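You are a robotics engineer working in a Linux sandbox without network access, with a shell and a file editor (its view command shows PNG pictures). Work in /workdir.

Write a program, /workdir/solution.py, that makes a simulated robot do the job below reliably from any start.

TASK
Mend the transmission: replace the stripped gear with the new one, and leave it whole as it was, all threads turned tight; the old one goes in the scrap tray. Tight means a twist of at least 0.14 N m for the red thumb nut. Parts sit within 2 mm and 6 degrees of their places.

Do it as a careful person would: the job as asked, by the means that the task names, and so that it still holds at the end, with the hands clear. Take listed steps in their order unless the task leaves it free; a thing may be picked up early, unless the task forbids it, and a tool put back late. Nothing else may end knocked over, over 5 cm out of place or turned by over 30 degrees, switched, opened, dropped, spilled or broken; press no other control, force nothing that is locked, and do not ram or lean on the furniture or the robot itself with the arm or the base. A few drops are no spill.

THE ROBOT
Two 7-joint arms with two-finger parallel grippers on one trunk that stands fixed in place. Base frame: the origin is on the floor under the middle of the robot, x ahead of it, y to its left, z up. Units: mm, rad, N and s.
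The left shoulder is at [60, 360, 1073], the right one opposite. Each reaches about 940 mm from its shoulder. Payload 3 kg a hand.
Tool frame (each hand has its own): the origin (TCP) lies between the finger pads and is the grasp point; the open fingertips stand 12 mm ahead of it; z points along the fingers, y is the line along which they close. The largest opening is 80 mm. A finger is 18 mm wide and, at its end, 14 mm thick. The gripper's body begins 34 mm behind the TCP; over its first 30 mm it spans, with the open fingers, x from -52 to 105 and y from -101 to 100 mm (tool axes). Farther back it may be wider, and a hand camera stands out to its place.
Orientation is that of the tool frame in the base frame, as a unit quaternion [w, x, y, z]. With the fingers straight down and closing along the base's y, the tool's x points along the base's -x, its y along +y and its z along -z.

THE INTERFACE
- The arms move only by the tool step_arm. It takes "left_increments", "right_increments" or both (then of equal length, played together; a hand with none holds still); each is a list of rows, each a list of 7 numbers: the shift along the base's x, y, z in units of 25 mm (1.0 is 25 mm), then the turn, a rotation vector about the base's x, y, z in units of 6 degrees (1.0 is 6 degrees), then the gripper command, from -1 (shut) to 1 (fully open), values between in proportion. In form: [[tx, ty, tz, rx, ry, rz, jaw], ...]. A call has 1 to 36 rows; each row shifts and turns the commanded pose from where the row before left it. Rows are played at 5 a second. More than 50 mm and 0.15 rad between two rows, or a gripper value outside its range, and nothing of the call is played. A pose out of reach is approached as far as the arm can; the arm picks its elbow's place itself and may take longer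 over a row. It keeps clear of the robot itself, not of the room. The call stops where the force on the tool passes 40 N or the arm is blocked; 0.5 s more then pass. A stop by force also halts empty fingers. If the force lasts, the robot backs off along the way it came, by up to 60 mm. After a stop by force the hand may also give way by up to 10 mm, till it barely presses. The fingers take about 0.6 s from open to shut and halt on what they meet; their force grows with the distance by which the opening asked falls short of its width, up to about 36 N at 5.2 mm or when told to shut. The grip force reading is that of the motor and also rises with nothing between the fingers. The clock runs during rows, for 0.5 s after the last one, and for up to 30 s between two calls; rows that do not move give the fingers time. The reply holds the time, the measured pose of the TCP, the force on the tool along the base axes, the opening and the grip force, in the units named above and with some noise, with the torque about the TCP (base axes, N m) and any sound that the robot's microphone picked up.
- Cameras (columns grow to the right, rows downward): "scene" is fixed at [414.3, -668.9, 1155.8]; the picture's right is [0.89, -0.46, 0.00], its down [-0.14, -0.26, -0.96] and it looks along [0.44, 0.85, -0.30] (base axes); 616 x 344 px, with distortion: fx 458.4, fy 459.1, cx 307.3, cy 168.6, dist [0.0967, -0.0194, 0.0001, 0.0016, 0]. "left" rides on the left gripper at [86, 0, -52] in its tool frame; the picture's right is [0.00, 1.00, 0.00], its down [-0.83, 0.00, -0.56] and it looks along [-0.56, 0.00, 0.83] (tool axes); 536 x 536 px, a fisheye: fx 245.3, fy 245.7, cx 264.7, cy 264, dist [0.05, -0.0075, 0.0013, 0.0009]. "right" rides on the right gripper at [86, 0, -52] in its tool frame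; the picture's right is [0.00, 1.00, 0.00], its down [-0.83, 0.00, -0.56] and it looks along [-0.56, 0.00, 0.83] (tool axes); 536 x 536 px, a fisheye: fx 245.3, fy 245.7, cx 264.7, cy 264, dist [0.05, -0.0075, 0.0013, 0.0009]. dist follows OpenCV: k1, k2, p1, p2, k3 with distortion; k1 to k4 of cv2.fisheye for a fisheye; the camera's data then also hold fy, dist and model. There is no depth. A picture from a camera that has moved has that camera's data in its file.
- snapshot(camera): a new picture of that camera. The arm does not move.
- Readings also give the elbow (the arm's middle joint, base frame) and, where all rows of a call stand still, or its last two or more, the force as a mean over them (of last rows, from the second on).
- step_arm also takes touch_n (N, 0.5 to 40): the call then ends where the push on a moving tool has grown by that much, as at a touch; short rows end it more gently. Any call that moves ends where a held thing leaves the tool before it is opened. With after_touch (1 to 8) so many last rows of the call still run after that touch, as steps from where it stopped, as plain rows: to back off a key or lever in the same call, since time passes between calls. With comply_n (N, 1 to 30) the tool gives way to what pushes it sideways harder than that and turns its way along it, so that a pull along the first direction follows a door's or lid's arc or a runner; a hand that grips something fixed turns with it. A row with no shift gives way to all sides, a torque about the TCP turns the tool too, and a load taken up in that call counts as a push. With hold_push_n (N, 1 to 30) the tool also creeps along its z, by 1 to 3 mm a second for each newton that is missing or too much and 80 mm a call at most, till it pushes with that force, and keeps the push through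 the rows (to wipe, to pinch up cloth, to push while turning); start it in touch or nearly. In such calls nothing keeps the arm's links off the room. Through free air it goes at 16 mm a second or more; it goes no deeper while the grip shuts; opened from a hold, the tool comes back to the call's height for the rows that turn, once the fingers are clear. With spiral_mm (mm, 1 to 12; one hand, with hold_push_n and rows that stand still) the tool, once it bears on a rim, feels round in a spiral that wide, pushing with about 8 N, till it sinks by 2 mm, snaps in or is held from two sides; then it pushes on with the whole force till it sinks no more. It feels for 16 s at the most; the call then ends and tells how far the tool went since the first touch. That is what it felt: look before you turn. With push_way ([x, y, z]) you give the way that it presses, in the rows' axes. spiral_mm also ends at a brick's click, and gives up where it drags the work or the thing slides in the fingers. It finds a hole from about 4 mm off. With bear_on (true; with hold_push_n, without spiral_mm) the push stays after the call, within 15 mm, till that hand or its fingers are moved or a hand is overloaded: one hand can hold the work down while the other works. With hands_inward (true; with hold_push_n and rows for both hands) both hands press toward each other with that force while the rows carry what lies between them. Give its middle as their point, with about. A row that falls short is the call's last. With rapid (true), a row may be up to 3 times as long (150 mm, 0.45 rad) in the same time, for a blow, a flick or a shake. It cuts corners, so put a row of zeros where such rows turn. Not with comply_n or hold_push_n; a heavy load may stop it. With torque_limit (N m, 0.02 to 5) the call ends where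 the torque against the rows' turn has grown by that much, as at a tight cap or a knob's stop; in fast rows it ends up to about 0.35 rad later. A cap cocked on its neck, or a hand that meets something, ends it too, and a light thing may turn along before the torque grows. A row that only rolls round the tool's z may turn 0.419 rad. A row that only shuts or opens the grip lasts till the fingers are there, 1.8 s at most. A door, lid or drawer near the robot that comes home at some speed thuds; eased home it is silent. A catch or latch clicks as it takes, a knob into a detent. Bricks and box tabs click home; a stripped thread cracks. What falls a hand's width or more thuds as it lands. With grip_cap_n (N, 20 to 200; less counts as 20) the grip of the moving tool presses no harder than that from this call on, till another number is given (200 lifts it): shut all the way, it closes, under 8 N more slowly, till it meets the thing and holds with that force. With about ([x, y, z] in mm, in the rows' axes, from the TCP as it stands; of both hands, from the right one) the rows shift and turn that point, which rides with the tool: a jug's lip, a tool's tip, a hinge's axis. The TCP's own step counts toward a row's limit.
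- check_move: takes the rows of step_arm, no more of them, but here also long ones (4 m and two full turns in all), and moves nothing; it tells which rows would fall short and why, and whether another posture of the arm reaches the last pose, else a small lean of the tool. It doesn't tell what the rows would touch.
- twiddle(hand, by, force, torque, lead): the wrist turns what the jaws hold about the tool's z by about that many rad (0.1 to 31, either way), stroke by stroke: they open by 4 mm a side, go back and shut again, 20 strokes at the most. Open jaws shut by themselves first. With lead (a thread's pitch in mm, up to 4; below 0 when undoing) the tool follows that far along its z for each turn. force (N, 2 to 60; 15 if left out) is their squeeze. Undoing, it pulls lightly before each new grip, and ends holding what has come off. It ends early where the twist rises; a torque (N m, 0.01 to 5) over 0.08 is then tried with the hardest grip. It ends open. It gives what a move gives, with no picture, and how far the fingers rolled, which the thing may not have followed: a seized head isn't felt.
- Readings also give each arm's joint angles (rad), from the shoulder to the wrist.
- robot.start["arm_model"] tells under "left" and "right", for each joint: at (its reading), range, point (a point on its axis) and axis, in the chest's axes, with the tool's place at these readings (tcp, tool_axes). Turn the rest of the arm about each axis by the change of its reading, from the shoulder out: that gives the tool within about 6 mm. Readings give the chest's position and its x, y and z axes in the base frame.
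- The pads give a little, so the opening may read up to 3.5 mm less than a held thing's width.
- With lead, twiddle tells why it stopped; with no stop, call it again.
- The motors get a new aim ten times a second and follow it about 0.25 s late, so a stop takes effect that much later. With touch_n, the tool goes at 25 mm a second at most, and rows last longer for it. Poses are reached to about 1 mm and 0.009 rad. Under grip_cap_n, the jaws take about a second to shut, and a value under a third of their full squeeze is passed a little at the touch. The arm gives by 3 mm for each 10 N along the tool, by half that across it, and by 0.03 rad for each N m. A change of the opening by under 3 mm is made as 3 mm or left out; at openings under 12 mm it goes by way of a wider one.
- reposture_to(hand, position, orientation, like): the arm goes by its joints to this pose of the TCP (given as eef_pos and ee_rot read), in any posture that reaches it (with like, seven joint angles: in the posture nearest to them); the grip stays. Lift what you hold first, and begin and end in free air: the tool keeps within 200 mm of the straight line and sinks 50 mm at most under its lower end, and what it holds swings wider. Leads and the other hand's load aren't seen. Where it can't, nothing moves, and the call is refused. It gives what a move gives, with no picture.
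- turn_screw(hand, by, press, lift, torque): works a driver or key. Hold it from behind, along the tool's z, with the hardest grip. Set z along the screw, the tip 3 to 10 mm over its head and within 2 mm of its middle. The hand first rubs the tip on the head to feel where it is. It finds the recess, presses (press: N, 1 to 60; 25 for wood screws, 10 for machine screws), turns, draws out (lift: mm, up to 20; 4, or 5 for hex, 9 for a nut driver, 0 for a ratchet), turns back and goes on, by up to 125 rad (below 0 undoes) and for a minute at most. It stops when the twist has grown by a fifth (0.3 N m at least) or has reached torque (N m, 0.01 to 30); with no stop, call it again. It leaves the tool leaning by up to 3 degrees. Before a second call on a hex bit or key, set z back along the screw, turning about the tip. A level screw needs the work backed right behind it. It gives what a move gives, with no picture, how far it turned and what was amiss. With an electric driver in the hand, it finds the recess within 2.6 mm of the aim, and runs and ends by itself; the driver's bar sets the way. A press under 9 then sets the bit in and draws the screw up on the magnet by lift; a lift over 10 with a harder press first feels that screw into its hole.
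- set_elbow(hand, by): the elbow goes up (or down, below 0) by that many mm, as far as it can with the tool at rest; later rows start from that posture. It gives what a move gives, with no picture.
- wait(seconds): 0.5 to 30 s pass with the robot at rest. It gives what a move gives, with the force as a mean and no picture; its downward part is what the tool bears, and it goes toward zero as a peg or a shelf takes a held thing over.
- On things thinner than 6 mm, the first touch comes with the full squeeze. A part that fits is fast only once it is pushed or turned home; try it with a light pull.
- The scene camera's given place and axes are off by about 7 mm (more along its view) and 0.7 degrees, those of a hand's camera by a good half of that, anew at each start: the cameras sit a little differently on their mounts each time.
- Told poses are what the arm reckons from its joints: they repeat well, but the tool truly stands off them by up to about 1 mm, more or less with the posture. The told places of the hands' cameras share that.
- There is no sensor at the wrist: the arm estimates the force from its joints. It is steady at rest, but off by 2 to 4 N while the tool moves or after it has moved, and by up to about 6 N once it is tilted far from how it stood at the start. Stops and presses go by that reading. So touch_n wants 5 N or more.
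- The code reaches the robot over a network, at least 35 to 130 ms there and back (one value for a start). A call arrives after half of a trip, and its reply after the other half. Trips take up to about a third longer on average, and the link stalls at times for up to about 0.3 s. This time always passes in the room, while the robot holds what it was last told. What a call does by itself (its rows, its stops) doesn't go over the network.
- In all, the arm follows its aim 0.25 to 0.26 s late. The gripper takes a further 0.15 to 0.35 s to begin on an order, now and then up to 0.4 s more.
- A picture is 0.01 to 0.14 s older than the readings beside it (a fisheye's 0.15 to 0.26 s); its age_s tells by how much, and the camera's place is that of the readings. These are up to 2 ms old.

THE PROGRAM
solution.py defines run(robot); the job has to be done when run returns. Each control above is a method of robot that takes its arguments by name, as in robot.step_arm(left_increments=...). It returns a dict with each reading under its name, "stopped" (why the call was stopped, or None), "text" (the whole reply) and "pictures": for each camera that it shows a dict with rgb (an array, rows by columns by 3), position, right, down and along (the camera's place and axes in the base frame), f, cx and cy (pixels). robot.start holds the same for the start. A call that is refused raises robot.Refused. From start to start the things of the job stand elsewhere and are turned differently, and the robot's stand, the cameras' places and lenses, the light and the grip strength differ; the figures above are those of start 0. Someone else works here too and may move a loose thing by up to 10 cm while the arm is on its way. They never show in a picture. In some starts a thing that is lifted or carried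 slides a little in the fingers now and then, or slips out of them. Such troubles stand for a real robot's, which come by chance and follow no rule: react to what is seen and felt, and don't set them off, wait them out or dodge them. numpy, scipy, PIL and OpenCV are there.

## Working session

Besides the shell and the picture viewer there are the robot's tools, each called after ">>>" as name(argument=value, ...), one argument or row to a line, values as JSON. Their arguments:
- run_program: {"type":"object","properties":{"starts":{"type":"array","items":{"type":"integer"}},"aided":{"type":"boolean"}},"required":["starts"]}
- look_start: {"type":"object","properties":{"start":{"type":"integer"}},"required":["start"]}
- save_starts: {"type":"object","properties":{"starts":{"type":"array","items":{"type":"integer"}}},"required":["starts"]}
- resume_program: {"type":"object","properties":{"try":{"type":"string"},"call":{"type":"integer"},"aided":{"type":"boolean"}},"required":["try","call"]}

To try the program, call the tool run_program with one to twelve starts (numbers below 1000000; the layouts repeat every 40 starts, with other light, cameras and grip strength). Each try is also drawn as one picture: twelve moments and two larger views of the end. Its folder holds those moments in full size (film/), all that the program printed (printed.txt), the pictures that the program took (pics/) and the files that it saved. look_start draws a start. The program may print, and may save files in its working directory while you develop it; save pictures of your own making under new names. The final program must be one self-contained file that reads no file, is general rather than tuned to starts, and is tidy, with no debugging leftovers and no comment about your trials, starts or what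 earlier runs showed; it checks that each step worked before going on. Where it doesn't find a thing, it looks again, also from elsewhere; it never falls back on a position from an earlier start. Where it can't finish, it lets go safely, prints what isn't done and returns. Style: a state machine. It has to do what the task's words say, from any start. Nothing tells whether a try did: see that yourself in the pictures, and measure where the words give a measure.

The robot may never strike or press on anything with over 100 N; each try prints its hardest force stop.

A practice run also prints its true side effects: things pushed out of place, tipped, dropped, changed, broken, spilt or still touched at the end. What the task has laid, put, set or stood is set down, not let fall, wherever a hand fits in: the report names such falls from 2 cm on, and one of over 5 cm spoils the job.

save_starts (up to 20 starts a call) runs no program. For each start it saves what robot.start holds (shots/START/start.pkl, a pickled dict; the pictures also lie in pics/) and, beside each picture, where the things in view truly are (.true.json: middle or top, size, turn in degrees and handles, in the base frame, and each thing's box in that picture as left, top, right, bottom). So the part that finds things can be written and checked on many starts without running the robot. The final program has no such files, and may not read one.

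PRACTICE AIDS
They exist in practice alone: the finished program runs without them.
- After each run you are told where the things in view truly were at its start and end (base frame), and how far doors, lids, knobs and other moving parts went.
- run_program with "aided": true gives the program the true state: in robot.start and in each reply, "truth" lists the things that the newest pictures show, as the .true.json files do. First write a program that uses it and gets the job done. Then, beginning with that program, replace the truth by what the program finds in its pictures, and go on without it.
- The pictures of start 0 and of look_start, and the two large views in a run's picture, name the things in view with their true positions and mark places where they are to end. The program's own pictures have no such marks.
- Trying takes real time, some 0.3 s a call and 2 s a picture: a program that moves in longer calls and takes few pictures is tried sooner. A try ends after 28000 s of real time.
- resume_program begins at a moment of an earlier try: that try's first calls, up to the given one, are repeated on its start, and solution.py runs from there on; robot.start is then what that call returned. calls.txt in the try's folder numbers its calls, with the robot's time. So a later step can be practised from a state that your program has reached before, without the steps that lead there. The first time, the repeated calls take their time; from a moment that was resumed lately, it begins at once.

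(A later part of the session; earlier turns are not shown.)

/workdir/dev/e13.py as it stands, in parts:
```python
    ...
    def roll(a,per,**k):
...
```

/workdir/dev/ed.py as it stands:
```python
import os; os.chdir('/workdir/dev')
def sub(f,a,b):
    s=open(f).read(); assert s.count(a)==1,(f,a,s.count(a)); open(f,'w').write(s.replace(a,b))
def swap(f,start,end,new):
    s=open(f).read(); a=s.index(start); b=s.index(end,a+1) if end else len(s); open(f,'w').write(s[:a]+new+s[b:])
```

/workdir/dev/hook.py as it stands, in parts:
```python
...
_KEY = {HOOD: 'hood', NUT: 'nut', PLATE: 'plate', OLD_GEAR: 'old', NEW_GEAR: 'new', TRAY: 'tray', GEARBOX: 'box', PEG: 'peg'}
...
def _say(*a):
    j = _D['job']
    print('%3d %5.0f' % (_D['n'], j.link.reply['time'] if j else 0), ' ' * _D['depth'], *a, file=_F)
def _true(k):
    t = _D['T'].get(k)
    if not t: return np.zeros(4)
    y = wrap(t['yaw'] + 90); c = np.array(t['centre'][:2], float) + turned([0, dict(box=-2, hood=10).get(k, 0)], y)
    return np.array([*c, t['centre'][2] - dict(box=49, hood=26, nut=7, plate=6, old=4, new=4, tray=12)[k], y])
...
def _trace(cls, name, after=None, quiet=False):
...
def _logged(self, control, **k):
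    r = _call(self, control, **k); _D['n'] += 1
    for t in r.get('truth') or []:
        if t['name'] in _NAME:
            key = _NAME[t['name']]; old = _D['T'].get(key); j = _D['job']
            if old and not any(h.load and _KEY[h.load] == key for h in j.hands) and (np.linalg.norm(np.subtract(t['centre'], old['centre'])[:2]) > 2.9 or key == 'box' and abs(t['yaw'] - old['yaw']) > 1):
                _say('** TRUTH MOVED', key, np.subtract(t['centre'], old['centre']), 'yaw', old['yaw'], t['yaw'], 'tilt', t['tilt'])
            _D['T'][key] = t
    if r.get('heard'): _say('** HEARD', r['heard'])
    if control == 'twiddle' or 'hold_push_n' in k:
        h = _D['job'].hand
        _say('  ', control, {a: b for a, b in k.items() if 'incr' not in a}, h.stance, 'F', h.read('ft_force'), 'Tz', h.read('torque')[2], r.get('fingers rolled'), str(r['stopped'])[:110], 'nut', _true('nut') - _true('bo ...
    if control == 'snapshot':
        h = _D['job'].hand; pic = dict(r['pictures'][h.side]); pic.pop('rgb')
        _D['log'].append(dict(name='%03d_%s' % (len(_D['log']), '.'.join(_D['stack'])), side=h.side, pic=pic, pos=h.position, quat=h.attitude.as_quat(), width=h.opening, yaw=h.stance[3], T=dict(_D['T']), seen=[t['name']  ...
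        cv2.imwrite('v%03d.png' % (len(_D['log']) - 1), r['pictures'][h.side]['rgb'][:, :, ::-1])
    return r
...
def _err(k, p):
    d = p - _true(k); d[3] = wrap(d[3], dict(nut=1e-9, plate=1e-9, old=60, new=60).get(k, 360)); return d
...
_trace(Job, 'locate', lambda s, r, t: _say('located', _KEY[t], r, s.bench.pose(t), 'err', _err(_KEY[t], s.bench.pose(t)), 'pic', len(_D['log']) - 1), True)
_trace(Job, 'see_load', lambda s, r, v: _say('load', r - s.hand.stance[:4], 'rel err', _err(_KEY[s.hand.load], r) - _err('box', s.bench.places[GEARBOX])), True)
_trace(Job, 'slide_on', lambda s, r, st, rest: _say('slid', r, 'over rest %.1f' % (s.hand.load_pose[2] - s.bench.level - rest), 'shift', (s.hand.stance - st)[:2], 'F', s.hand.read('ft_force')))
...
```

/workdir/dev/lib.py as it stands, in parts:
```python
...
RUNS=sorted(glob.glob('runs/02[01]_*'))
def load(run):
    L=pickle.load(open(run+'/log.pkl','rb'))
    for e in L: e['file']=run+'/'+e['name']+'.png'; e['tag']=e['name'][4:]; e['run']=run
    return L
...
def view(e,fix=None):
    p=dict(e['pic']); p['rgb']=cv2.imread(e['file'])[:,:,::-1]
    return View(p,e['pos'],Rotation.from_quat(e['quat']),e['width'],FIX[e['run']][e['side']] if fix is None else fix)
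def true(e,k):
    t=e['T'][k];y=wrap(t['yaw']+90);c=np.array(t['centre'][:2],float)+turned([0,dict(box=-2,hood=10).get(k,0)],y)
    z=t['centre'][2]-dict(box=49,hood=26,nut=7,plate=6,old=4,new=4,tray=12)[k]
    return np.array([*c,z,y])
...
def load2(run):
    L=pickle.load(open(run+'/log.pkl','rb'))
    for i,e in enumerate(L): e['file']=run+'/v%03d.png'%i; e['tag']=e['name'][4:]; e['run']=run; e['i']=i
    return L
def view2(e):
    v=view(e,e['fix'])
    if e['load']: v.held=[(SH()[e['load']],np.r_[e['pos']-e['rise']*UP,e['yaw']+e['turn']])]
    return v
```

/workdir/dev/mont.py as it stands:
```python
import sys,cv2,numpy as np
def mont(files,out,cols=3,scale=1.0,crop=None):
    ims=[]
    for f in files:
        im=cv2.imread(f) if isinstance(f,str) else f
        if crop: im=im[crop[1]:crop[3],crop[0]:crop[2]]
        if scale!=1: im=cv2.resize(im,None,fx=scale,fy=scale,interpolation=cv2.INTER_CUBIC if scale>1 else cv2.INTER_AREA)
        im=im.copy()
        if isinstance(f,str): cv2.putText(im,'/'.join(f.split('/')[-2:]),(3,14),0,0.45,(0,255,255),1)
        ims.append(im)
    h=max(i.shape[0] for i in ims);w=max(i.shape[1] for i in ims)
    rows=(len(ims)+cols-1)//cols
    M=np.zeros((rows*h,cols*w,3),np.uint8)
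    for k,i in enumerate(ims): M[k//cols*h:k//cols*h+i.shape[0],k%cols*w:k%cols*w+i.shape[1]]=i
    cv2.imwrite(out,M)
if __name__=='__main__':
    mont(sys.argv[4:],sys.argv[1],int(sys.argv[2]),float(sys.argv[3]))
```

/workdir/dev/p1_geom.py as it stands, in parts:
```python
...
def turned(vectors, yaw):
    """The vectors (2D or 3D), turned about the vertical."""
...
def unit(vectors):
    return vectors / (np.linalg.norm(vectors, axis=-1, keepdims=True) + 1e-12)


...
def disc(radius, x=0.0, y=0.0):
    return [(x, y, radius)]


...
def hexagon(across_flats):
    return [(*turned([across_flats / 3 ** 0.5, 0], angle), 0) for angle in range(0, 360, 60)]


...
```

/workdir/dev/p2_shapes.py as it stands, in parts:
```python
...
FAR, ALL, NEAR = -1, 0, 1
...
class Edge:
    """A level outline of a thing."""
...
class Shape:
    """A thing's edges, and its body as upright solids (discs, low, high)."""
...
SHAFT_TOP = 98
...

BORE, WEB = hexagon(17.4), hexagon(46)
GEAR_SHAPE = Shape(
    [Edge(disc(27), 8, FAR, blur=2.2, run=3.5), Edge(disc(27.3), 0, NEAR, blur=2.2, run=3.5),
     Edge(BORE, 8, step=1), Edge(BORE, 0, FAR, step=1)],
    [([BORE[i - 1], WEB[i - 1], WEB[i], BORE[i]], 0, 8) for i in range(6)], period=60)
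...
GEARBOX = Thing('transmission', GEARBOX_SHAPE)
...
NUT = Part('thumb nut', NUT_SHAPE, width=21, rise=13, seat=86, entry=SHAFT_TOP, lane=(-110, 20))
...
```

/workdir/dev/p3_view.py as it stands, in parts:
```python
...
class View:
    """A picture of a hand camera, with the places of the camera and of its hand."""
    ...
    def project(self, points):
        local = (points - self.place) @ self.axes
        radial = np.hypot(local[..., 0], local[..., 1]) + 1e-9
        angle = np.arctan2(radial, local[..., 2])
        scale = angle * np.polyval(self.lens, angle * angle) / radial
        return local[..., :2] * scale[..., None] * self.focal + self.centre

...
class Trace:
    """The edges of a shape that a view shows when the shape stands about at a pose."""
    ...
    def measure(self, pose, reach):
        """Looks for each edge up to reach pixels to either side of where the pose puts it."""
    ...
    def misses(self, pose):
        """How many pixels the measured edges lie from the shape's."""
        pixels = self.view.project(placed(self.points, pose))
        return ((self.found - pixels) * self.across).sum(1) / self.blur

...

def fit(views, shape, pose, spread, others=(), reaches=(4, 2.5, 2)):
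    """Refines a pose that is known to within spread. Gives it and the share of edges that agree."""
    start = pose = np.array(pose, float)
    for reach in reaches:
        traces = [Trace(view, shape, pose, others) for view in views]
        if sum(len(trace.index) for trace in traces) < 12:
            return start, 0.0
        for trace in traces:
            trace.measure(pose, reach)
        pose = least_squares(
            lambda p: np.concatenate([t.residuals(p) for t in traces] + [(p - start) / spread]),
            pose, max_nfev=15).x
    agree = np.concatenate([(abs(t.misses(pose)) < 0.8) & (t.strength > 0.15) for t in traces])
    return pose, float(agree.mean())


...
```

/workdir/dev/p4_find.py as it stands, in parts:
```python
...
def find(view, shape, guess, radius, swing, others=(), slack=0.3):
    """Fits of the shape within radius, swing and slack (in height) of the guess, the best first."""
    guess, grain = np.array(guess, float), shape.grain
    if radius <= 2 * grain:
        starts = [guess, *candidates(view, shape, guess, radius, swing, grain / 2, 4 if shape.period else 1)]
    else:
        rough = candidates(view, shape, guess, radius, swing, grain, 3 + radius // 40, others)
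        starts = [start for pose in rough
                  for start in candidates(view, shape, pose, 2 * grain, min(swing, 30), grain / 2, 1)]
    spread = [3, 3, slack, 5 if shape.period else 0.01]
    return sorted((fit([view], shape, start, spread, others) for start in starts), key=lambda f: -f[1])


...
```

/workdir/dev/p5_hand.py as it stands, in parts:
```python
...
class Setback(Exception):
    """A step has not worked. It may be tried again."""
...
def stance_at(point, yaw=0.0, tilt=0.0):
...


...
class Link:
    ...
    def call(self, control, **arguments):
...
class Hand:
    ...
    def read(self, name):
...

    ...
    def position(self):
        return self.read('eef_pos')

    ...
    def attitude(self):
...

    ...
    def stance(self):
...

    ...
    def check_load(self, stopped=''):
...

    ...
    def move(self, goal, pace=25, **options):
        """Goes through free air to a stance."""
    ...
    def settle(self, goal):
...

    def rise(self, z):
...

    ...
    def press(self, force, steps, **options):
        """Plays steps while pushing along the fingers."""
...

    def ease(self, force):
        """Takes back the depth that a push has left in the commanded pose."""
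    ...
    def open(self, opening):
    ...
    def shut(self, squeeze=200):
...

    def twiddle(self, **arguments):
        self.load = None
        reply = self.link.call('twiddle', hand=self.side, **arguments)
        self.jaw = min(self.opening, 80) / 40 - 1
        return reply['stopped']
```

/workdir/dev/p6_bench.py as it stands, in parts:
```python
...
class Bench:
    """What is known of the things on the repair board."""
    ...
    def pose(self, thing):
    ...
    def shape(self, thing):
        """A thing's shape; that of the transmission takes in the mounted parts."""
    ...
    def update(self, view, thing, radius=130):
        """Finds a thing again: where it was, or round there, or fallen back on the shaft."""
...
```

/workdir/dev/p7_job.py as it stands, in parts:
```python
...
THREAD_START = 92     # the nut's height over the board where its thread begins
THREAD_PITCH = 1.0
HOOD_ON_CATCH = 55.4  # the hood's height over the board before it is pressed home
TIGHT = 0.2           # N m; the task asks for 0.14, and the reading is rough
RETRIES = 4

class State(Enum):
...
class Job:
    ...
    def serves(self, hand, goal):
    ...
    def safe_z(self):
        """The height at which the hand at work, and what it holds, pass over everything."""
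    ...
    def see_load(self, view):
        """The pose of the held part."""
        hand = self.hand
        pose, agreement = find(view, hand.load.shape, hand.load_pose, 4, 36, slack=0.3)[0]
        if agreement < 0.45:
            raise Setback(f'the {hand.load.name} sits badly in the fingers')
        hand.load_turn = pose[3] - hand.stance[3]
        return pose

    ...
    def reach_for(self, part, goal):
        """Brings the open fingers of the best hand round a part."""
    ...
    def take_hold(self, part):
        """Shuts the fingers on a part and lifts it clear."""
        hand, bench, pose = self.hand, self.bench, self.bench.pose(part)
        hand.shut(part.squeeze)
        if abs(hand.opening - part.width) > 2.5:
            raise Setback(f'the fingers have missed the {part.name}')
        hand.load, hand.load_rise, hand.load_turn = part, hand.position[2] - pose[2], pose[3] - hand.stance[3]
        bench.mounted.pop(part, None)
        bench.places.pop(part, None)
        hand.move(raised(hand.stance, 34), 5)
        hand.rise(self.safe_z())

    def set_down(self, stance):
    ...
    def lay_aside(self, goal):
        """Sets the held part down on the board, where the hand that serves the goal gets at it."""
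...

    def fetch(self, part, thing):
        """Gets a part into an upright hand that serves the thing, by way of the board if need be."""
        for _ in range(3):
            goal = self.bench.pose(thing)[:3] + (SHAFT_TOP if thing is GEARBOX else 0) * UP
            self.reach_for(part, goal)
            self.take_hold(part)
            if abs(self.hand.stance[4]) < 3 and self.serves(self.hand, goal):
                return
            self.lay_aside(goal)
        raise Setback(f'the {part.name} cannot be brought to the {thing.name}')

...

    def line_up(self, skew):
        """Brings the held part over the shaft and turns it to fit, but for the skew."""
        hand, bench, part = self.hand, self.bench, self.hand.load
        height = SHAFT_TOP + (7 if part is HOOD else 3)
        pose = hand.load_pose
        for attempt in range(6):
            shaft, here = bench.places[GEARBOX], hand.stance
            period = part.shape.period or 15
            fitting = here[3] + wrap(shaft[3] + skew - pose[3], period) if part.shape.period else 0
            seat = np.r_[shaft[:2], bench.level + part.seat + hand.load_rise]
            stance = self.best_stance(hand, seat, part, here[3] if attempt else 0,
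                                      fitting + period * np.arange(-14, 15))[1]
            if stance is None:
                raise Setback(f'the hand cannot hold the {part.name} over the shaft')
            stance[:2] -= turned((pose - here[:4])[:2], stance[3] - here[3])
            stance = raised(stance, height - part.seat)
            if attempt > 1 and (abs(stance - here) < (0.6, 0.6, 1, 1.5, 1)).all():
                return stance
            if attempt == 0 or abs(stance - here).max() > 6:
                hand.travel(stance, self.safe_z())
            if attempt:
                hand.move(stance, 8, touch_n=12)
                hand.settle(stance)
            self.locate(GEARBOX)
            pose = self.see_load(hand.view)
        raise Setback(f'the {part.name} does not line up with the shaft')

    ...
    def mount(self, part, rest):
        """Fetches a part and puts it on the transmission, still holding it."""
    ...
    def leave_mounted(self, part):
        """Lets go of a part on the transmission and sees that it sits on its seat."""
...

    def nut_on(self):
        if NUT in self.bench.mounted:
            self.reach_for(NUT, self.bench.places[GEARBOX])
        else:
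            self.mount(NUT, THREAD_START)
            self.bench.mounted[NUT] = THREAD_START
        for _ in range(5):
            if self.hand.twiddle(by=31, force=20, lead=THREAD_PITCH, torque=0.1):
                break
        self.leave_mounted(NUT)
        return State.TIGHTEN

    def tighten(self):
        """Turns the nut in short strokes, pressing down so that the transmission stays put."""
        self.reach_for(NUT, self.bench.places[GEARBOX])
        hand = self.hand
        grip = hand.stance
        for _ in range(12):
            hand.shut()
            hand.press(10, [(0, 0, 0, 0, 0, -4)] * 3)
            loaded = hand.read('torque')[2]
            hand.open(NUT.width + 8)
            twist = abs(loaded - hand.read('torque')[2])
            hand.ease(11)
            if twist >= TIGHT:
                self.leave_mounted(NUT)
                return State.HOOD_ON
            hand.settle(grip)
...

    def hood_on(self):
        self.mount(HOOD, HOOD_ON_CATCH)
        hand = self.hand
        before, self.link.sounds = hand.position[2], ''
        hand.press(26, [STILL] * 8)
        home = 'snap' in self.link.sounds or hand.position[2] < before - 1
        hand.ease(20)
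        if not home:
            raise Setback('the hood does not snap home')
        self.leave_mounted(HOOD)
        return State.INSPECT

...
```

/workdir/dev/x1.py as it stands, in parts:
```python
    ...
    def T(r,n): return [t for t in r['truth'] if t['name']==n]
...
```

View /workdir/m.png

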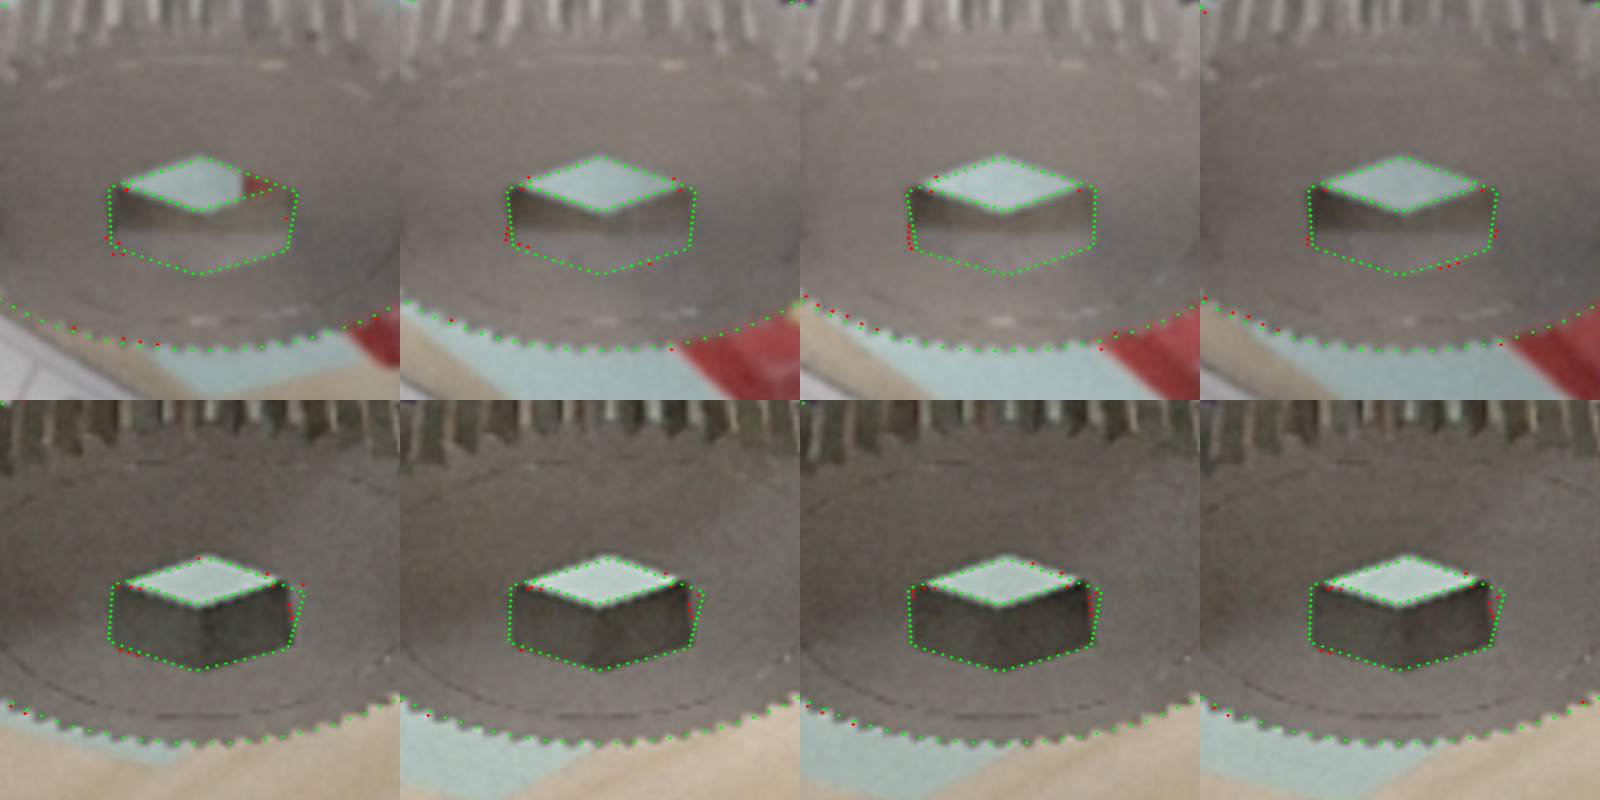

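```bash
cd /workdir; cat > dev/t24.py <<'E'
from lib import *
L=load2('runs/024_start0')
print(L[35]['pic'],L[35]['pos'],L[35]['quat'])
for e in L[34:40]+L[49:52]+L[55:58]:
    v=view2(e);A=v.attitude.as_matrix()
    g=cv2.imread(e['file']).mean(2).astype(np.float32)
    if e['i'] in(34,49,55): ref=g
    box={34:(230,300,230,300),49:(250,310,235,295),55:(250,300,245,285)}[max(i for i in(34,49,55) if i<=e['i'])]
    c=v.project(v.held[0][1][None,:3]+6*UP)[0].astype(int)
    sl=np.s_[c[1]-20:c[1]+20,c[0]-30:c[0]+30]
    W=np.eye(2,3,dtype=np.float32);cv2.findTransformECC(ref[sl].copy(),g[sl].copy(),W,cv2.MOTION_TRANSLATION)
    print(e['i'],(v.told_place-v.tcp)@A,Rotation.from_matrix(A.T@v.told_axes).as_rotvec(degrees=True),e['pic']['age_s'],W[:,2],c)
E
python3 dev/t24.py
```

```text
{'position': array([746.4, -25.5, 912.6]), 'right': array([-0.89,  0.45,  0.  ]), 'down': array([0.37, 0.74, 0.56]), 'along': array([ 0.25,  0.51, -0.83]), 'f': 245.3, 'cx': 264.7, 'cy': 264.0, 'fy': 245.7, 'dist': array([ 0.05, -0.01,  0.  ,  0.  ]), 'model': 'fisheye', 'age_s': 0.248} [785.6  51.2 860.7] [-0.53  0.85  0.    0.  ]
34 [ 86.04   0.52 -51.84] [-26.84 -26.74  87.1 ] 0.249 [0. 0.] [258 351]
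35 [ 85.99   0.66 -52.14] [-26.84 -26.76  87.11] 0.248 [0.45 0.07] [257 351]
36 [ 86.32   0.91 -51.71] [-26.85 -26.83  87.02] 0.228 [1.02 0.1 ] [257 352]
37 [ 86.34   0.5  -52.28] [-26.87 -26.83  87.17] 0.248 [1.26 0.16] [258 351]
38 [ 86.37   0.58 -52.17] [-26.88 -26.72  87.06] 0.252 [1.17 0.11] [257 351]
39 [ 86.69   0.54 -52.1 ] [-26.88 -26.78  87.04] 0.249 [1.06 0.14] [257 352]
49 [ 86.89   0.24 -52.12] [-26.84 -26.65  87.04] 0.229 [-0. -0.] [258 344]
50 [ 86.8    0.82 -52.13] [-26.83 -26.75  87.15] 0.254 [-0.01  0.06] [257 344]
51 [ 86.61   0.25 -52.06] [-26.88 -26.62  87.16] 0.26 [0.02 0.1 ] [258 344]
55 [ 86.9    0.42 -52.1 ] [-26.79 -26.71  87.22] 0.251 [-0.  0.] [258 351]
56 [ 86.9    0.28 -52.4 ] [-26.82 -26.75  87.07] 0.256 [-0.03  0.27] [258 350]
57 [ 87.     0.31 -52.1 ] [-26.85 -26.73  87.03] 0.253 [-0.05  0.18] [258 351]
```

```bash
cd /workdir; ls runs/024_start0/pics | wc -l; ls runs/024_start0/pics | head -8; ls runs/024_start0/v*.png | wc -l; cat dev/x0.py - > solution.py <<'E'
    import pickle,cv2
    r=robot.step_arm(right_increments=[[0,0,1,0,0,0,jaw]]);print({k:(type(v).__name__ if k!='pictures' else {c:list(p) for c,p in v.items()}) for k,v in r.items()},file=F)
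    L=[];cmd=np.zeros(3);rng=np.random.default_rng(0)
    moves=[(0,0,0)]*2+[(0,0,-8),(0,0,8),(0,0,-15),(0,0,15)]*3+[(*rng.uniform(-1,1,2),0) for i in range(12)]
    for i,m in enumerate(moves):
        m=np.array(m,float);n=int(np.abs(m).max()/4)+1;cmd=cmd+m
        a=robot.step_arm(right_increments=[[*(m/25/n),0,0,0,jaw]]*n)
        w=robot.wait(seconds=.5);r=robot.snapshot(camera='right');p=dict(r['pictures']['right']);rgb=p.pop('rgb')
        cv2.imwrite('v%03d.png'%i,rgb[:,:,::-1]);L.append(dict(cmd=cmd,a=a['right_eef_pos'],pos=np.array(w['right_eef_pos']),quat=np.roll(w['right_ee_rot'],-1),pic=p,width=41,joints=w['right_joint angles']))
    pickle.dump(L,open('log.pkl','wb'))
E
```

```text
144
000_left.json
000_left.png
000_right.json
000_right.png
000_scene.json
000_scene.png
004_left.json
004_left.png
69
```

>>> resume_program(
  try="024_start7",
  call=320,
  aided=true,
)

```text
start 7: the program ran to its end; ended at 845 s after 79 calls; force stops 0; side effects: none; picture: runs/028_start7/film.png
truly, at the start (base frame, mm): new gear middle [750.0, -330.0, 759.0], turned -90.0 degrees; pressure plate middle [735.0, -150.0, 828.0], turned -90.0 degrees; red thumb nut middle [735.0, -150.0, 841.0], turned -90.0 degrees; clear gear hood middle [735.0, -160.0, 828.0], turned -90.0 degrees; stripped gear middle [735.0, -150.0, 818.0], turned -90.0 degrees; spur scrap top [750.0, 45.0, 752.0], turned -90.0 degrees; scrap tray middle [750.0, 45.0, 760.0], turned -90.0 degrees; transmission middle [735.0, -148.0, 797.0], turned -90.0 degrees; repair board middle [740.0, -150.0, 753.0], turned -90.0 degrees
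truly, at the end (base frame, mm): new gear middle [735.0, -151.0, 818.0], turned -31.0 degrees; pressure plate middle [735.0, -151.0, 828.0], turned -91.0 degrees; red thumb nut middle [735.0, -151.0, 841.0], turned 82.0 degrees; clear gear hood middle [637.0, -274.0, 774.0], turned -89.0 degrees; stripped gear middle [748.0, 42.0, 756.0], turned -74.0 degrees; spur scrap top [750.0, 45.0, 752.0], turned -90.0 degrees; transmission middle [735.0, -149.0, 797.0], turned -90.0 degrees; repair board middle [740.0, -150.0, 753.0], turned -90.0 degrees; scrap tray middle [750.0, 45.0, 760.0], turned -90.0 degrees; transmission leaflet middle [1062.0, -167.0, 873.0], turned -89.0 degrees
```

```bash
cd /workdir; cat runs/028_start7/log.txt; cat > dev/t25.py <<'E'
from lib import *
L0=load2('runs/024_start7');fix=[e['fix'] for e in L0 if e['side']=='right'][-1]
run='runs/028_start7';L=pickle.load(open(run+'/log.pkl','rb'));R=[]
B=Bench(np.array([740,-150,748.,0]));B.mounted={p:p.seat for p in(NEW_GEAR,PLATE,NUT)}
for i,e in enumerate(L):
    e['file']=run+'/v%03d.png'%i;v=view(e,fix)
    q,a=fit([v],B.shape(GEARBOX),[735.5,-150.5,748,0],[3,3,.01,3]);n,a2=fit([v],NUT_SHAPE,[735.5,-150.5,834,0],[3,3,.01,.01])
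    A=v.attitude.as_matrix();camtcp=v.told_place-v.told_axes@Rotation.from_rotvec([-26.84,-26.74,87.1],degrees=True).as_matrix().T@[86,0,-52]
    R.append(np.r_[e['pos']-e['cmd'],camtcp-e['cmd'],q[:2],n[:2],(v.attitude*FINGERS_DOWN.inv()).as_rotvec(degrees=True)])
R=np.array(R);R[:,:10]-=R[:,:10].mean(0)
for r,e in zip(R,L): print(e['cmd'],r[:3],r[3:6],r[6:8],r[8:10],r[10:],e['a']-e['pos'])
print(R.std(0))
E
python3 dev/t25.py
```

```text
{'stopped': 'NoneType', 'text': 'str', 'time': 'float', 'left_eef_pos': 'list', 'left_ee_rot': 'list', 'left_ft_force': 'list', 'left_torque': 'list', 'left_gripper_width': 'float', 'left_grasp_force': 'float', 'left_joint angles': 'list', 'left_elbow': 'list', 'right_eef_pos': 'list', 'right_ee_rot': 'list', 'right_ft_force': 'list', 'right_torque': 'list', 'right_gripper_width': 'float', 'right_grasp_force': 'float', 'right_joint angles': 'list', 'right_elbow': 'list', "right joints allow a turn about the tool's z of": 'list', 'chest position': 'list', 'chest axes': 'list', 'truth': 'list', 'pictures': {}}
[0. 0. 0.] [0.01 0.24 0.03] [ 0.19 -0.01  0.07] [ 0.   -0.14] [ 0.12 -0.02] [0.11 0.23 0.  ] [0.1 0.  0. ]
[0. 0. 0.] [0.01 0.24 0.03] [ 0.19 -0.01 -0.04] [-0.04 -0.15] [-0.01 -0.08] [0.11 0.23 0.  ] [0. 0. 0.]
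[ 0.  0. -8.] [0.31 0.14 0.23] [0.2  0.12 0.3 ] [-0.01 -0.01] [-0.04 -0.07] [0.11 0.23 0.  ] [ 0.1  0.  -0.1]
[0. 0. 0.] [ 0.01 -0.06 -0.17] [0.2  0.07 0.08] [0.22 0.01] [0.42 0.03] [0.11 0.23 0.  ] [-0.1  0.   0.1]
[  0.   0. -15.] [ 0.21 -0.06 -0.17] [ 0.19 -0.1  -0.02] [-0.1  -0.17] [-0.12 -0.19] [0.11 0.23 0.  ] [0.  0.1 0. ]
[0. 0. 0.] [-0.09  0.14 -0.37] [ 0.19 -0.01 -0.34] [0.14 0.  ] [0.15 0.01] [0.11 0.23 0.  ] [0.  0.  0.3]
[ 0.  0. -8.] [-0.09 -0.26 -0.37] [ 0.19 -0.11 -0.32] [ 0.25 -0.04] [ 0.13 -0.04] [0.11 0.23 0.  ] [0.1 0.  0. ]
[0. 0. 0.] [-0.09 -0.16 -0.07] [-0.13 -0.14 -0.27] [-0.2  -0.04] [-0.27 -0.07] [0.11 0.23 0.  ] [-0.1 -0.1 -0.4]
[  0.   0. -15.] [0.21 0.04 0.03] [-0.02  0.2   0.05] [-0.26  0.36] [-0.32  0.3 ] [0.11 0.23 0.  ] [ 0.   0.  -0.2]
[0. 0. 0.] [ 0.21 -0.06 -0.17] [ 0.19 -0.32 -0.14] [ 0.16 -0.15] [ 0.19 -0.12] [0.11 0.23 0.  ] [0.  0.  0.2]
[ 0.  0. -8.] [-0.09 -0.26  0.13] [-0.01 -0.21 -0.02] [-0.04  0.03] [-0.23  0.  ] [0.11 0.23 0.  ] [0.1 0.1 0.1]
[0. 0. 0.] [ 0.01 -0.06 -0.27] [ 0.09 -0.21 -0.14] [0.17 0.08] [0.19 0.07] [0.11 0.23 0.  ] [ 0.  -0.1  0.1]
[  0.   0. -15.] [ 0.01 -0.36  0.03] [-0.12 -0.39 -0.34] [-0.25 -0.03] [-0.34 -0.12] [0.11 0.23 0.  ] [0.1 0.  0.4]
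[0. 0. 0.] [-0.09 -0.36 -0.57] [-0.21 -0.22 -0.54] [-0.13  0.11] [-0.16  0.16] [0.11 0.23 0.  ] [0.  0.  0.3]
[ 0.27 -0.46  0.  ] [-0.37  0.2  -0.47] [-0.48  0.24 -0.53] [-0.19  0.12] [-0.22  0.17] [0.11 0.23 0.  ] [0. 0. 0.]
[-0.64 -1.43  0.  ] [ 0.25  0.17 -0.47] [ 0.02  0.05 -0.35] [-0.05 -0.08] [ 0.08 -0.08] [0.11 0.23 0.  ] [0.  0.  0.1]
[-0.02 -0.6   0.  ] [ 0.02 -0.05 -0.47] [ 0.01  0.21 -0.52] [ 0.03 -0.  ] [ 0.04 -0.01] [0.11 0.23 0.  ] [-0.1  0.  -0.1]
[ 0.2  -0.14  0.  ] [-0.19 -0.51 -0.47] [-0.2  -0.35 -0.52] [ 0.07 -0.09] [ 0.04 -0.09] [0.11 0.23 0.  ] [0. 0. 0.]
[0.28 0.73 0.  ] [ 0.12 -0.18  0.53] [ 0.01 -0.14  0.58] [-0.04  0.08] [0.08 0.07] [0.11 0.23 0.  ] [0.  0.1 0.1]
[ 0.91 -0.27  0.  ] [0.49 0.31 0.43] [0.26 0.47 0.35] [-0.2   0.21] [-0.26  0.19] [0.11 0.23 0.  ] [ 0.  -0.1 -0.1]
[ 1.63 -1.2   0.  ] [ 0.18 -0.16  0.43] [ 0.16 -0.1   0.67] [0.16 0.07] [0.33 0.07] [0.11 0.23 0.  ] [ 0.  -0.1  0.1]
[ 2.09 -1.85  0.  ] [-0.28  0.49  0.43] [-0.3   0.55  0.67] [0.18 0.09] [0.33 0.04] [0.11 0.23 0.  ] [0. 0. 0.]
[ 2.82 -1.77  0.  ] [-0.21 -0.09  0.43] [-0.03 -0.07  0.46] [ 0.18 -0.03] [ 0.18 -0.03] [0.11 0.23 0.  ] [0. 0. 0.]
[ 2.41 -1.92  0.  ] [0.19 0.06 0.43] [ 0.37 -0.02  0.46] [ 0.24 -0.12] [ 0.22 -0.12] [0.11 0.23 0.  ] [0. 0. 0.]
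[ 1.47 -2.67  0.  ] [-0.17  0.42  0.43] [-0.3   0.38  0.13] [-0.17 -0.06] [-0.29 -0.04] [0.11 0.23 0.  ] [ 0.  -0.1  0.2]
[ 1.81 -2.38  0.  ] [-0.51  0.12  0.43] [-0.65  0.09  0.23] [-0.14 -0.03] [-0.23 -0.04] [0.11 0.23 0.  ] [0. 0. 0.]
[0.22 0.24 0.36 0.24 0.23 0.37 0.16 0.12 0.22 0.11 0.   0.   0.  ]
```

```bash
cd /workdir; cat > dev/t26.py <<'E'
from lib import *
D=[]
for run in RUNS[2:]:
    for e in load(run):
        if e['tag'] in('above_new','up_new') and abs(e['width']-53.4)<2 and e['T']['new']['tilt']<2:
            p=true(e,'new');p[2]=e['pos'][2]-13;D.append((view(e),p))
for run in sorted(glob.glob('runs/024_*')):
    for e in [e for e in load2(run) if e['load']=='new'][:4]:
        p=true(e,'new');D.append((view2(e),p))
pickle.dump([(vars(v),p) for v,p in D],open('/tmp/gear.pkl','wb'));print(len(D))
def test(name,S,spread=[3,3,.3,5],reaches=(4,2.5,2)):
    R=[];M=[];rng=np.random.default_rng(0)
    for v,p in D:
        q,a=fit([v],S,p+[*rng.uniform(-1,1,2),0,rng.uniform(-4,4)],spread,reaches=reaches);d=q-p
        yaw=(v.attitude*FINGERS_DOWN.inv()).as_euler('ZYX',degrees=True)[0];d[:2]=turned(d[:2],-yaw);R.append([*d,a])
        t=Trace(v,S,q);t.measure(q,2);m=t.misses(q)*t.blur;r=np.hypot(*t.points[:,:2].T);far=(turned(t.normals,q[3])*unit(v.place-q[:3])).sum(1)
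        g=lambda k:np.median(m[k&(t.strength>.3)]) if (k&(t.strength>.3)).any() else np.nan
        M.append([g((r>20)&(t.points[:,2]>4)),g((r>20)&(t.points[:,2]<4)),g((r<20)&(t.points[:,2]>4)&(far>.2)),g((r<20)&(t.points[:,2]>4)&(abs(far)<.2)),g((r<20)&(t.points[:,2]>4)&(far<-.2)),g((r<20)&(t.points[:,2]<4))])
    R=np.array(R);print(name,'mean',R.mean(0),'std',R.std(0),'maxyaw %.1f'%abs(R[:,3]).max(),'miss',np.nanmean(M,0))
def gear(af=17.4,af0=None,top=8,rf=27,rn=27.3,bot=0):
    return Shape([Edge(disc(rf),top,FAR,blur=2.2,run=3.5),Edge(disc(rn),0,NEAR,blur=2.2,run=3.5),Edge(hexagon(af),top,step=1),Edge(hexagon(af0 or af),bot,FAR,step=1)],GEAR_SHAPE.solids,period=60)
if __name__=='__main__':
    test('now',GEAR_SHAPE)
    test('free yaw',GEAR_SHAPE,[3,3,.3,30])
    for af in(17.7,18,18.3): test('af%.1f'%af,gear(af),[3,3,.3,30])
E
python3 dev/t26.py
```

```text
36
now mean [0.05 0.14 0.71 0.43 0.86] std [0.89 0.74 0.37 1.55 0.1 ] maxyaw 4.1 miss [ 0.05  0.31  0.27 -0.06  0.28  0.15]
free yaw mean [0.04 0.14 0.72 0.47 0.86] std [0.89 0.74 0.37 1.62 0.1 ] maxyaw 5.3 miss [ 0.06  0.33  0.26 -0.07  0.28  0.16]
af17.7 mean [0.23 0.14 0.57 0.16 0.87] std [0.89 0.74 0.38 1.26 0.1 ] maxyaw 5.5 miss [ 0.15  0.45  0.01 -0.2   0.13 -0.  ]
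af18.0 mean [0.46 0.13 0.4  0.2  0.86] std [0.9  0.74 0.38 1.38 0.1 ] maxyaw 6.7 miss [ 0.24  0.58 -0.2  -0.43 -0.01 -0.17]
af18.3 mean [0.68 0.1  0.23 0.56 0.8 ] std [0.93 0.76 0.34 1.82 0.09] maxyaw 8.0 miss [ 0.35  0.66 -0.44 -0.63 -0.14 -0.31]
```

```bash
cd /workdir; cat > dev/t27.py <<'E'
from lib import *
D=[]
for d,p in pickle.load(open('/tmp/gear.pkl','rb')):
    v=View.__new__(View);v.__dict__.update(d);D.append((v,p))
def gear(af=17.4,af0=None,top=8,rf=27,rn=27.3,bot=0,rim=True,blur=1,run=1.6,step=1):
    E=[Edge(disc(rf),top,FAR,blur=2.2,run=3.5),Edge(disc(rn),0,NEAR,blur=2.2,run=3.5)]*rim
    return Shape(E+[Edge(hexagon(af),top,step=step,blur=blur,run=run),Edge(hexagon(af0 or af),bot,FAR,step=step,blur=blur,run=run)],GEAR_SHAPE.solids,period=60)
def test(name,S,spread=[3,3,.3,30],reaches=(4,2.5,2),show=False):
    R=[];rng=np.random.default_rng(0)
    for v,p in D:
        r=[]
        for k in range(3):
            q,a=fit([v],S,p+[*rng.uniform(-1,1,2),0,rng.uniform(-5,5)],spread,reaches=reaches);d=q-p
            yaw=(v.attitude*FINGERS_DOWN.inv()).as_euler('ZYX',degrees=True)[0];d[:2]=turned(d[:2],-yaw);r.append([*d,a])
        R.append(r)
    R=np.array(R);F=R.reshape(-1,5);print(name.ljust(22),'mean',F.mean(0),'std',F.std(0),'maxyaw %.1f'%abs(F[:,3]).max(),'within %.2f'%R[:,:,3].std(1).mean())
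    if show: print(R[:,:,3].round(1).tolist())
if __name__=='__main__':
    test('now',GEAR_SHAPE,show=True)
    test('17.7 long',gear(17.7),reaches=(4,3,2.5,2,2,2))
    test('17.7 bore',gear(17.7,rim=False),[3,3,1,30])
    test('17.7 bore long',gear(17.7,rim=False),[3,3,1,30],reaches=(4,3,2.5,2,2,2))
    test('17.7 blur1.5',gear(17.7,blur=1.5),show=True)
    test('17.7 run3',gear(17.7,run=3))
    test('17.7 run.8',gear(17.7,run=.8))
    test('17.7 rn27.6',gear(17.7,rn=27.7,rf=27.1))
E
python3 dev/t27.py
```

```text
now                    mean [0.03 0.14 0.72 0.35 0.86] std [0.87 0.76 0.37 1.6  0.11] maxyaw 7.4 within 0.54
[[-1.1, -1.0, -1.0], [-0.9, -0.2, -0.4], [-2.0, -1.5, 0.1], [-0.1, -1.0, -0.9], [0.6, 0.3, 0.3], [1.8, 2.1, 1.2], [0.4, 0.4, 0.4], [-2.3, -3.0, -1.4], [1.2, 2.5, 1.8], [-0.8, -0.9, -0.8], [-0.2, 0.2, 0.3], [-2.1, -2.1, -0.1], [0.5, 0.2, 1.0], [-0.6, 0.5, -0.5], [4.8, 0.5, 7.4], [-0.5, -0.6, -0.7], [0.4, 0.4, 0.4], [-0.8, -0.8, -0.9], [-0.5, -0.4, -0.7], [0.7, 1.4, 1.7], [-0.0, 0.0, 0.3], [2.3, 2.4, 2.4], [-2.1, -2.7, -1.4], [2.2, -2.1, 0.4], [1.8, -0.4, 1.5], [0.6, 1.4, 1.4], [0.7, 3.7, 3.5], [1.3, -1.4, -0.8], [1.8, 0.5, 2.1], [-0.3, 1.9, -1.0], [-0.6, 3.4, 3.5], [1.9, 2.0, 1.9], [1.2, 1.2, 1.1], [-0.7, -1.1, -0.7], [0.0, -0.1, -0.1], [0.9, 1.1, 0.6]]
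17.7 long              mean [ 0.24  0.17  0.59 -0.06  0.88] std [0.89 0.74 0.39 1.03 0.09] maxyaw 4.7 within 0.13
17.7 bore              mean [0.24 0.13 0.56 0.64 0.84] std [0.93 0.84 0.7  2.97 0.13] maxyaw 24.6 within 0.79
17.7 bore long         mean [0.21 0.16 0.57 0.27 0.84] std [0.99 0.8  0.69 1.87 0.13] maxyaw 13.2 within 0.30
17.7 blur1.5           mean [0.26 0.16 0.57 0.15 0.9 ] std [0.89 0.74 0.36 1.25 0.09] maxyaw 6.8 within 0.47
[[-0.6, -0.5, -0.5], [-0.0, 0.2, 0.2], [-0.8, -0.3, 0.9], [0.3, -0.5, -0.3], [0.9, 0.8, 0.8], [1.4, 1.7, 0.9], [0.3, 0.2, 0.2], [-1.8, -2.0, -1.6], [0.3, 1.2, 0.8], [-0.4, -0.4, -0.4], [0.4, 0.8, 0.8], [-1.4, -1.3, -0.3], [0.9, 0.3, 1.5], [-0.9, 0.4, 2.0], [6.8, 0.3, 0.5], [-0.3, -0.3, -0.4], [0.7, 0.8, 0.7], [-1.2, -1.2, -1.2], [-0.1, -0.1, -0.4], [0.9, 1.4, 1.4], [0.2, 0.3, 0.8], [1.8, 2.0, 2.0], [-2.0, -2.5, -1.2], [1.2, -1.6, -0.0], [0.4, -1.2, 0.4], [0.2, 1.1, 1.2], [0.6, 2.8, 2.7], [0.0, -1.3, -1.0], [-1.7, -1.9, -0.7], [-1.6, 0.0, -2.0], [-2.1, 1.1, 1.2], [-0.2, 0.6, -0.1], [0.8, 0.9, 0.7], [-0.1, -0.8, -0.1], [0.9, 0.2, 0.2], [0.6, 0.6, 0.5]]
17.7 run3              mean [ 0.25  0.17  0.58 -0.08  0.88] std [0.87 0.74 0.38 1.08 0.09] maxyaw 3.6 within 0.31
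17.7 run.8             mean [0.24 0.17 0.59 0.05 0.87] std [0.87 0.73 0.39 1.04 0.09] maxyaw 6.5 within 0.28
17.7 rn27.6            mean [0.65 0.14 0.32 0.12 0.88] std [0.89 0.76 0.38 1.33 0.1 ] maxyaw 7.0 within 0.28
```

```bash
cd /workdir/dev; python3 - <<'P'
from ed import *
sub('p2_shapes.py','hexagon(17.4)','hexagon(17.7)')
sub('p2_shapes.py','Edge(BORE, 8, step=1), Edge(BORE, 0, FAR, step=1)','Edge(BORE, 8, step=1, run=2.5), Edge(BORE, 0, FAR, step=1, run=2.5)')
sub('p7_job.py','''        pose, agreement = find(view, hand.load.shape, hand.load_pose, 4, 36, slack=0.3)[0]
''','''        pose, agreement = find(view, hand.load.shape, hand.load_pose, 4, 36)[0]
''')
sub('p4_find.py','''    return sorted((fit([view], shape, start, spread, others) for start in starts), key=lambda f: -f[1])''',
'''    return sorted((fit([view], shape, start, spread, others) for start in starts), key=lambda f: -f[1])''')
sub('p3_view.py','reaches=(4, 2.5, 2)):','reaches=(4, 3, 2.5, 2, 2)):')
sub('p7_job.py','(0.6, 0.6, 1, 1.5, 1)','(1.2, 1.2, 2, 3, 1)')
swap('p5_hand.py','    def twiddle',None,'''    def twiddle(self, **arguments):
        """Turns what the jaws are round, and tells why that stopped and how far it went."""
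        self.load, yaw = None, self.stance[3]
        reply = self.link.call('twiddle', hand=self.side, **arguments)
        stopped = reply['stopped'] or ''
        if 'come off' not in stopped:
            self.open(NUT.width + 12)
            self.move(stance_at(self.position, yaw))
        return stopped, abs(reply['fingers rolled'])
''')
swap('p7_job.py','    def fetch','    def line_up','''    def pick_up(self, part, goal):
        self.reach_for(part, goal)
        if part is NUT and NUT in self.bench.mounted:
            self.unscrew()
        self.take_hold(part)

    def fetch(self, part, thing):
        """Gets a part into an upright hand that serves the thing, by way of the board if need be."""
        for _ in range(3):
            goal = self.bench.pose(thing)[:3] + (SHAFT_TOP if thing is GEARBOX else 0) * UP
            self.pick_up(part, goal)
            if abs(self.hand.stance[4]) < 3 and self.serves(self.hand, goal):
                return
            self.lay_aside(goal)
        raise Setback(f'the {part.name} cannot be brought to the {thing.name}')

    def take_off(self, part):
        self.pick_up(part, self.bench.places[GEARBOX])
        self.lay_aside(self.bench.places[GEARBOX])

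    def unscrew(self):
        """Turns the nut off its thread, after which it hangs a little low in the fingers."""
        for _ in range(6):
            if 'come off' in self.hand.twiddle(by=-31, force=25, lead=-THREAD_PITCH)[0]:
                self.bench.mounted[NUT] = self.hand.position[2] - self.bench.level - NUT.rise - 3
                return
        raise Setback('the thumb nut does not come off')

    def screw_down(self):
        """Runs the nut down its thread till the twist rises."""
        for _ in range(5):
            if 'rose' in self.hand.twiddle(by=31, force=20, lead=THREAD_PITCH, torque=SNUG)[0]:
                return
        raise Setback('the thumb nut does not run down its thread')

''')
swap('p7_job.py','    def nut_on','    def hood_on','''    def nut_on(self):
        self.mount(NUT, THREAD_START)
        self.bench.mounted[NUT] = THREAD_START
        self.screw_down()
        self.leave_mounted(NUT)
        return State.TIGHTEN

    def tighten(self):
        """Turns the nut till the fingers slide on it, pressing down so that the transmission stays put."""
        self.reach_for(NUT, self.bench.places[GEARBOX])
        hand = self.hand
        grip = hand.stance
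        for _ in range(3):
            hand.settle(grip + (0, 0, 0, 45, 0))
            hand.shut()
            hand.press(10, [(0, 0, 0, 0, 0, -3)] * 30)
            hand.open(NUT.width + 12)
            hand.ease(11)
            hand.settle(grip)
            stopped, rolled = hand.twiddle(by=0.2, force=20, lead=THREAD_PITCH, torque=TIGHT)
            if 'rose' in stopped and rolled < 0.1:
                self.leave_mounted(NUT)
                return State.HOOD_ON
            self.screw_down()
        raise Setback('the thumb nut does not get tight')

''')
sub('p7_job.py','TIGHT = 0.2           # N m; the task asks for 0.14, and the reading is rough\n','SNUG = 0.1            # N m; the transmission bears this much without being held\nTIGHT = 0.16          # N m; a little over what the task asks\n')
sub('p7_job.py','''            try:
                hand.rise(self.safe_z())''','''            try:
                hand.check_load()
                hand.rise(self.safe_z())''')
sub('hook.py',"""_trace(Job, 'see_load', lambda s, r, v: _say('load', r - s.hand.stance[:4], 'rel err', _err(_KEY[s.hand.load], r) - _err('box', s.bench.places[GEARBOX])), True)""",
"""_trace(Job, 'see_load', lambda s, r, v: _say('load', _KEY[s.hand.load], s.hand.stance[3:], r - s.hand.stance[:4], 'rel err', _err(_KEY[s.hand.load], r) - _err('box', s.bench.places[GEARBOX])), True)""")
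sub('hook.py',"""{a: b for a, b in k.items() if 'incr' not in a}""","""*[b for a, b in k.items() if 'incr' not in a]""")
sub('hook.py',"""str(r['stopped'])[:110], 'nut', _true('nut') - _true('box'))""","""'g', h.read('grasp_force'), 'nut', _true('nut') - _true('box'), str(r['stopped'])[-90:])""")
P
./build.sh hook
```

```text
1384 /workdir/solution.py
```

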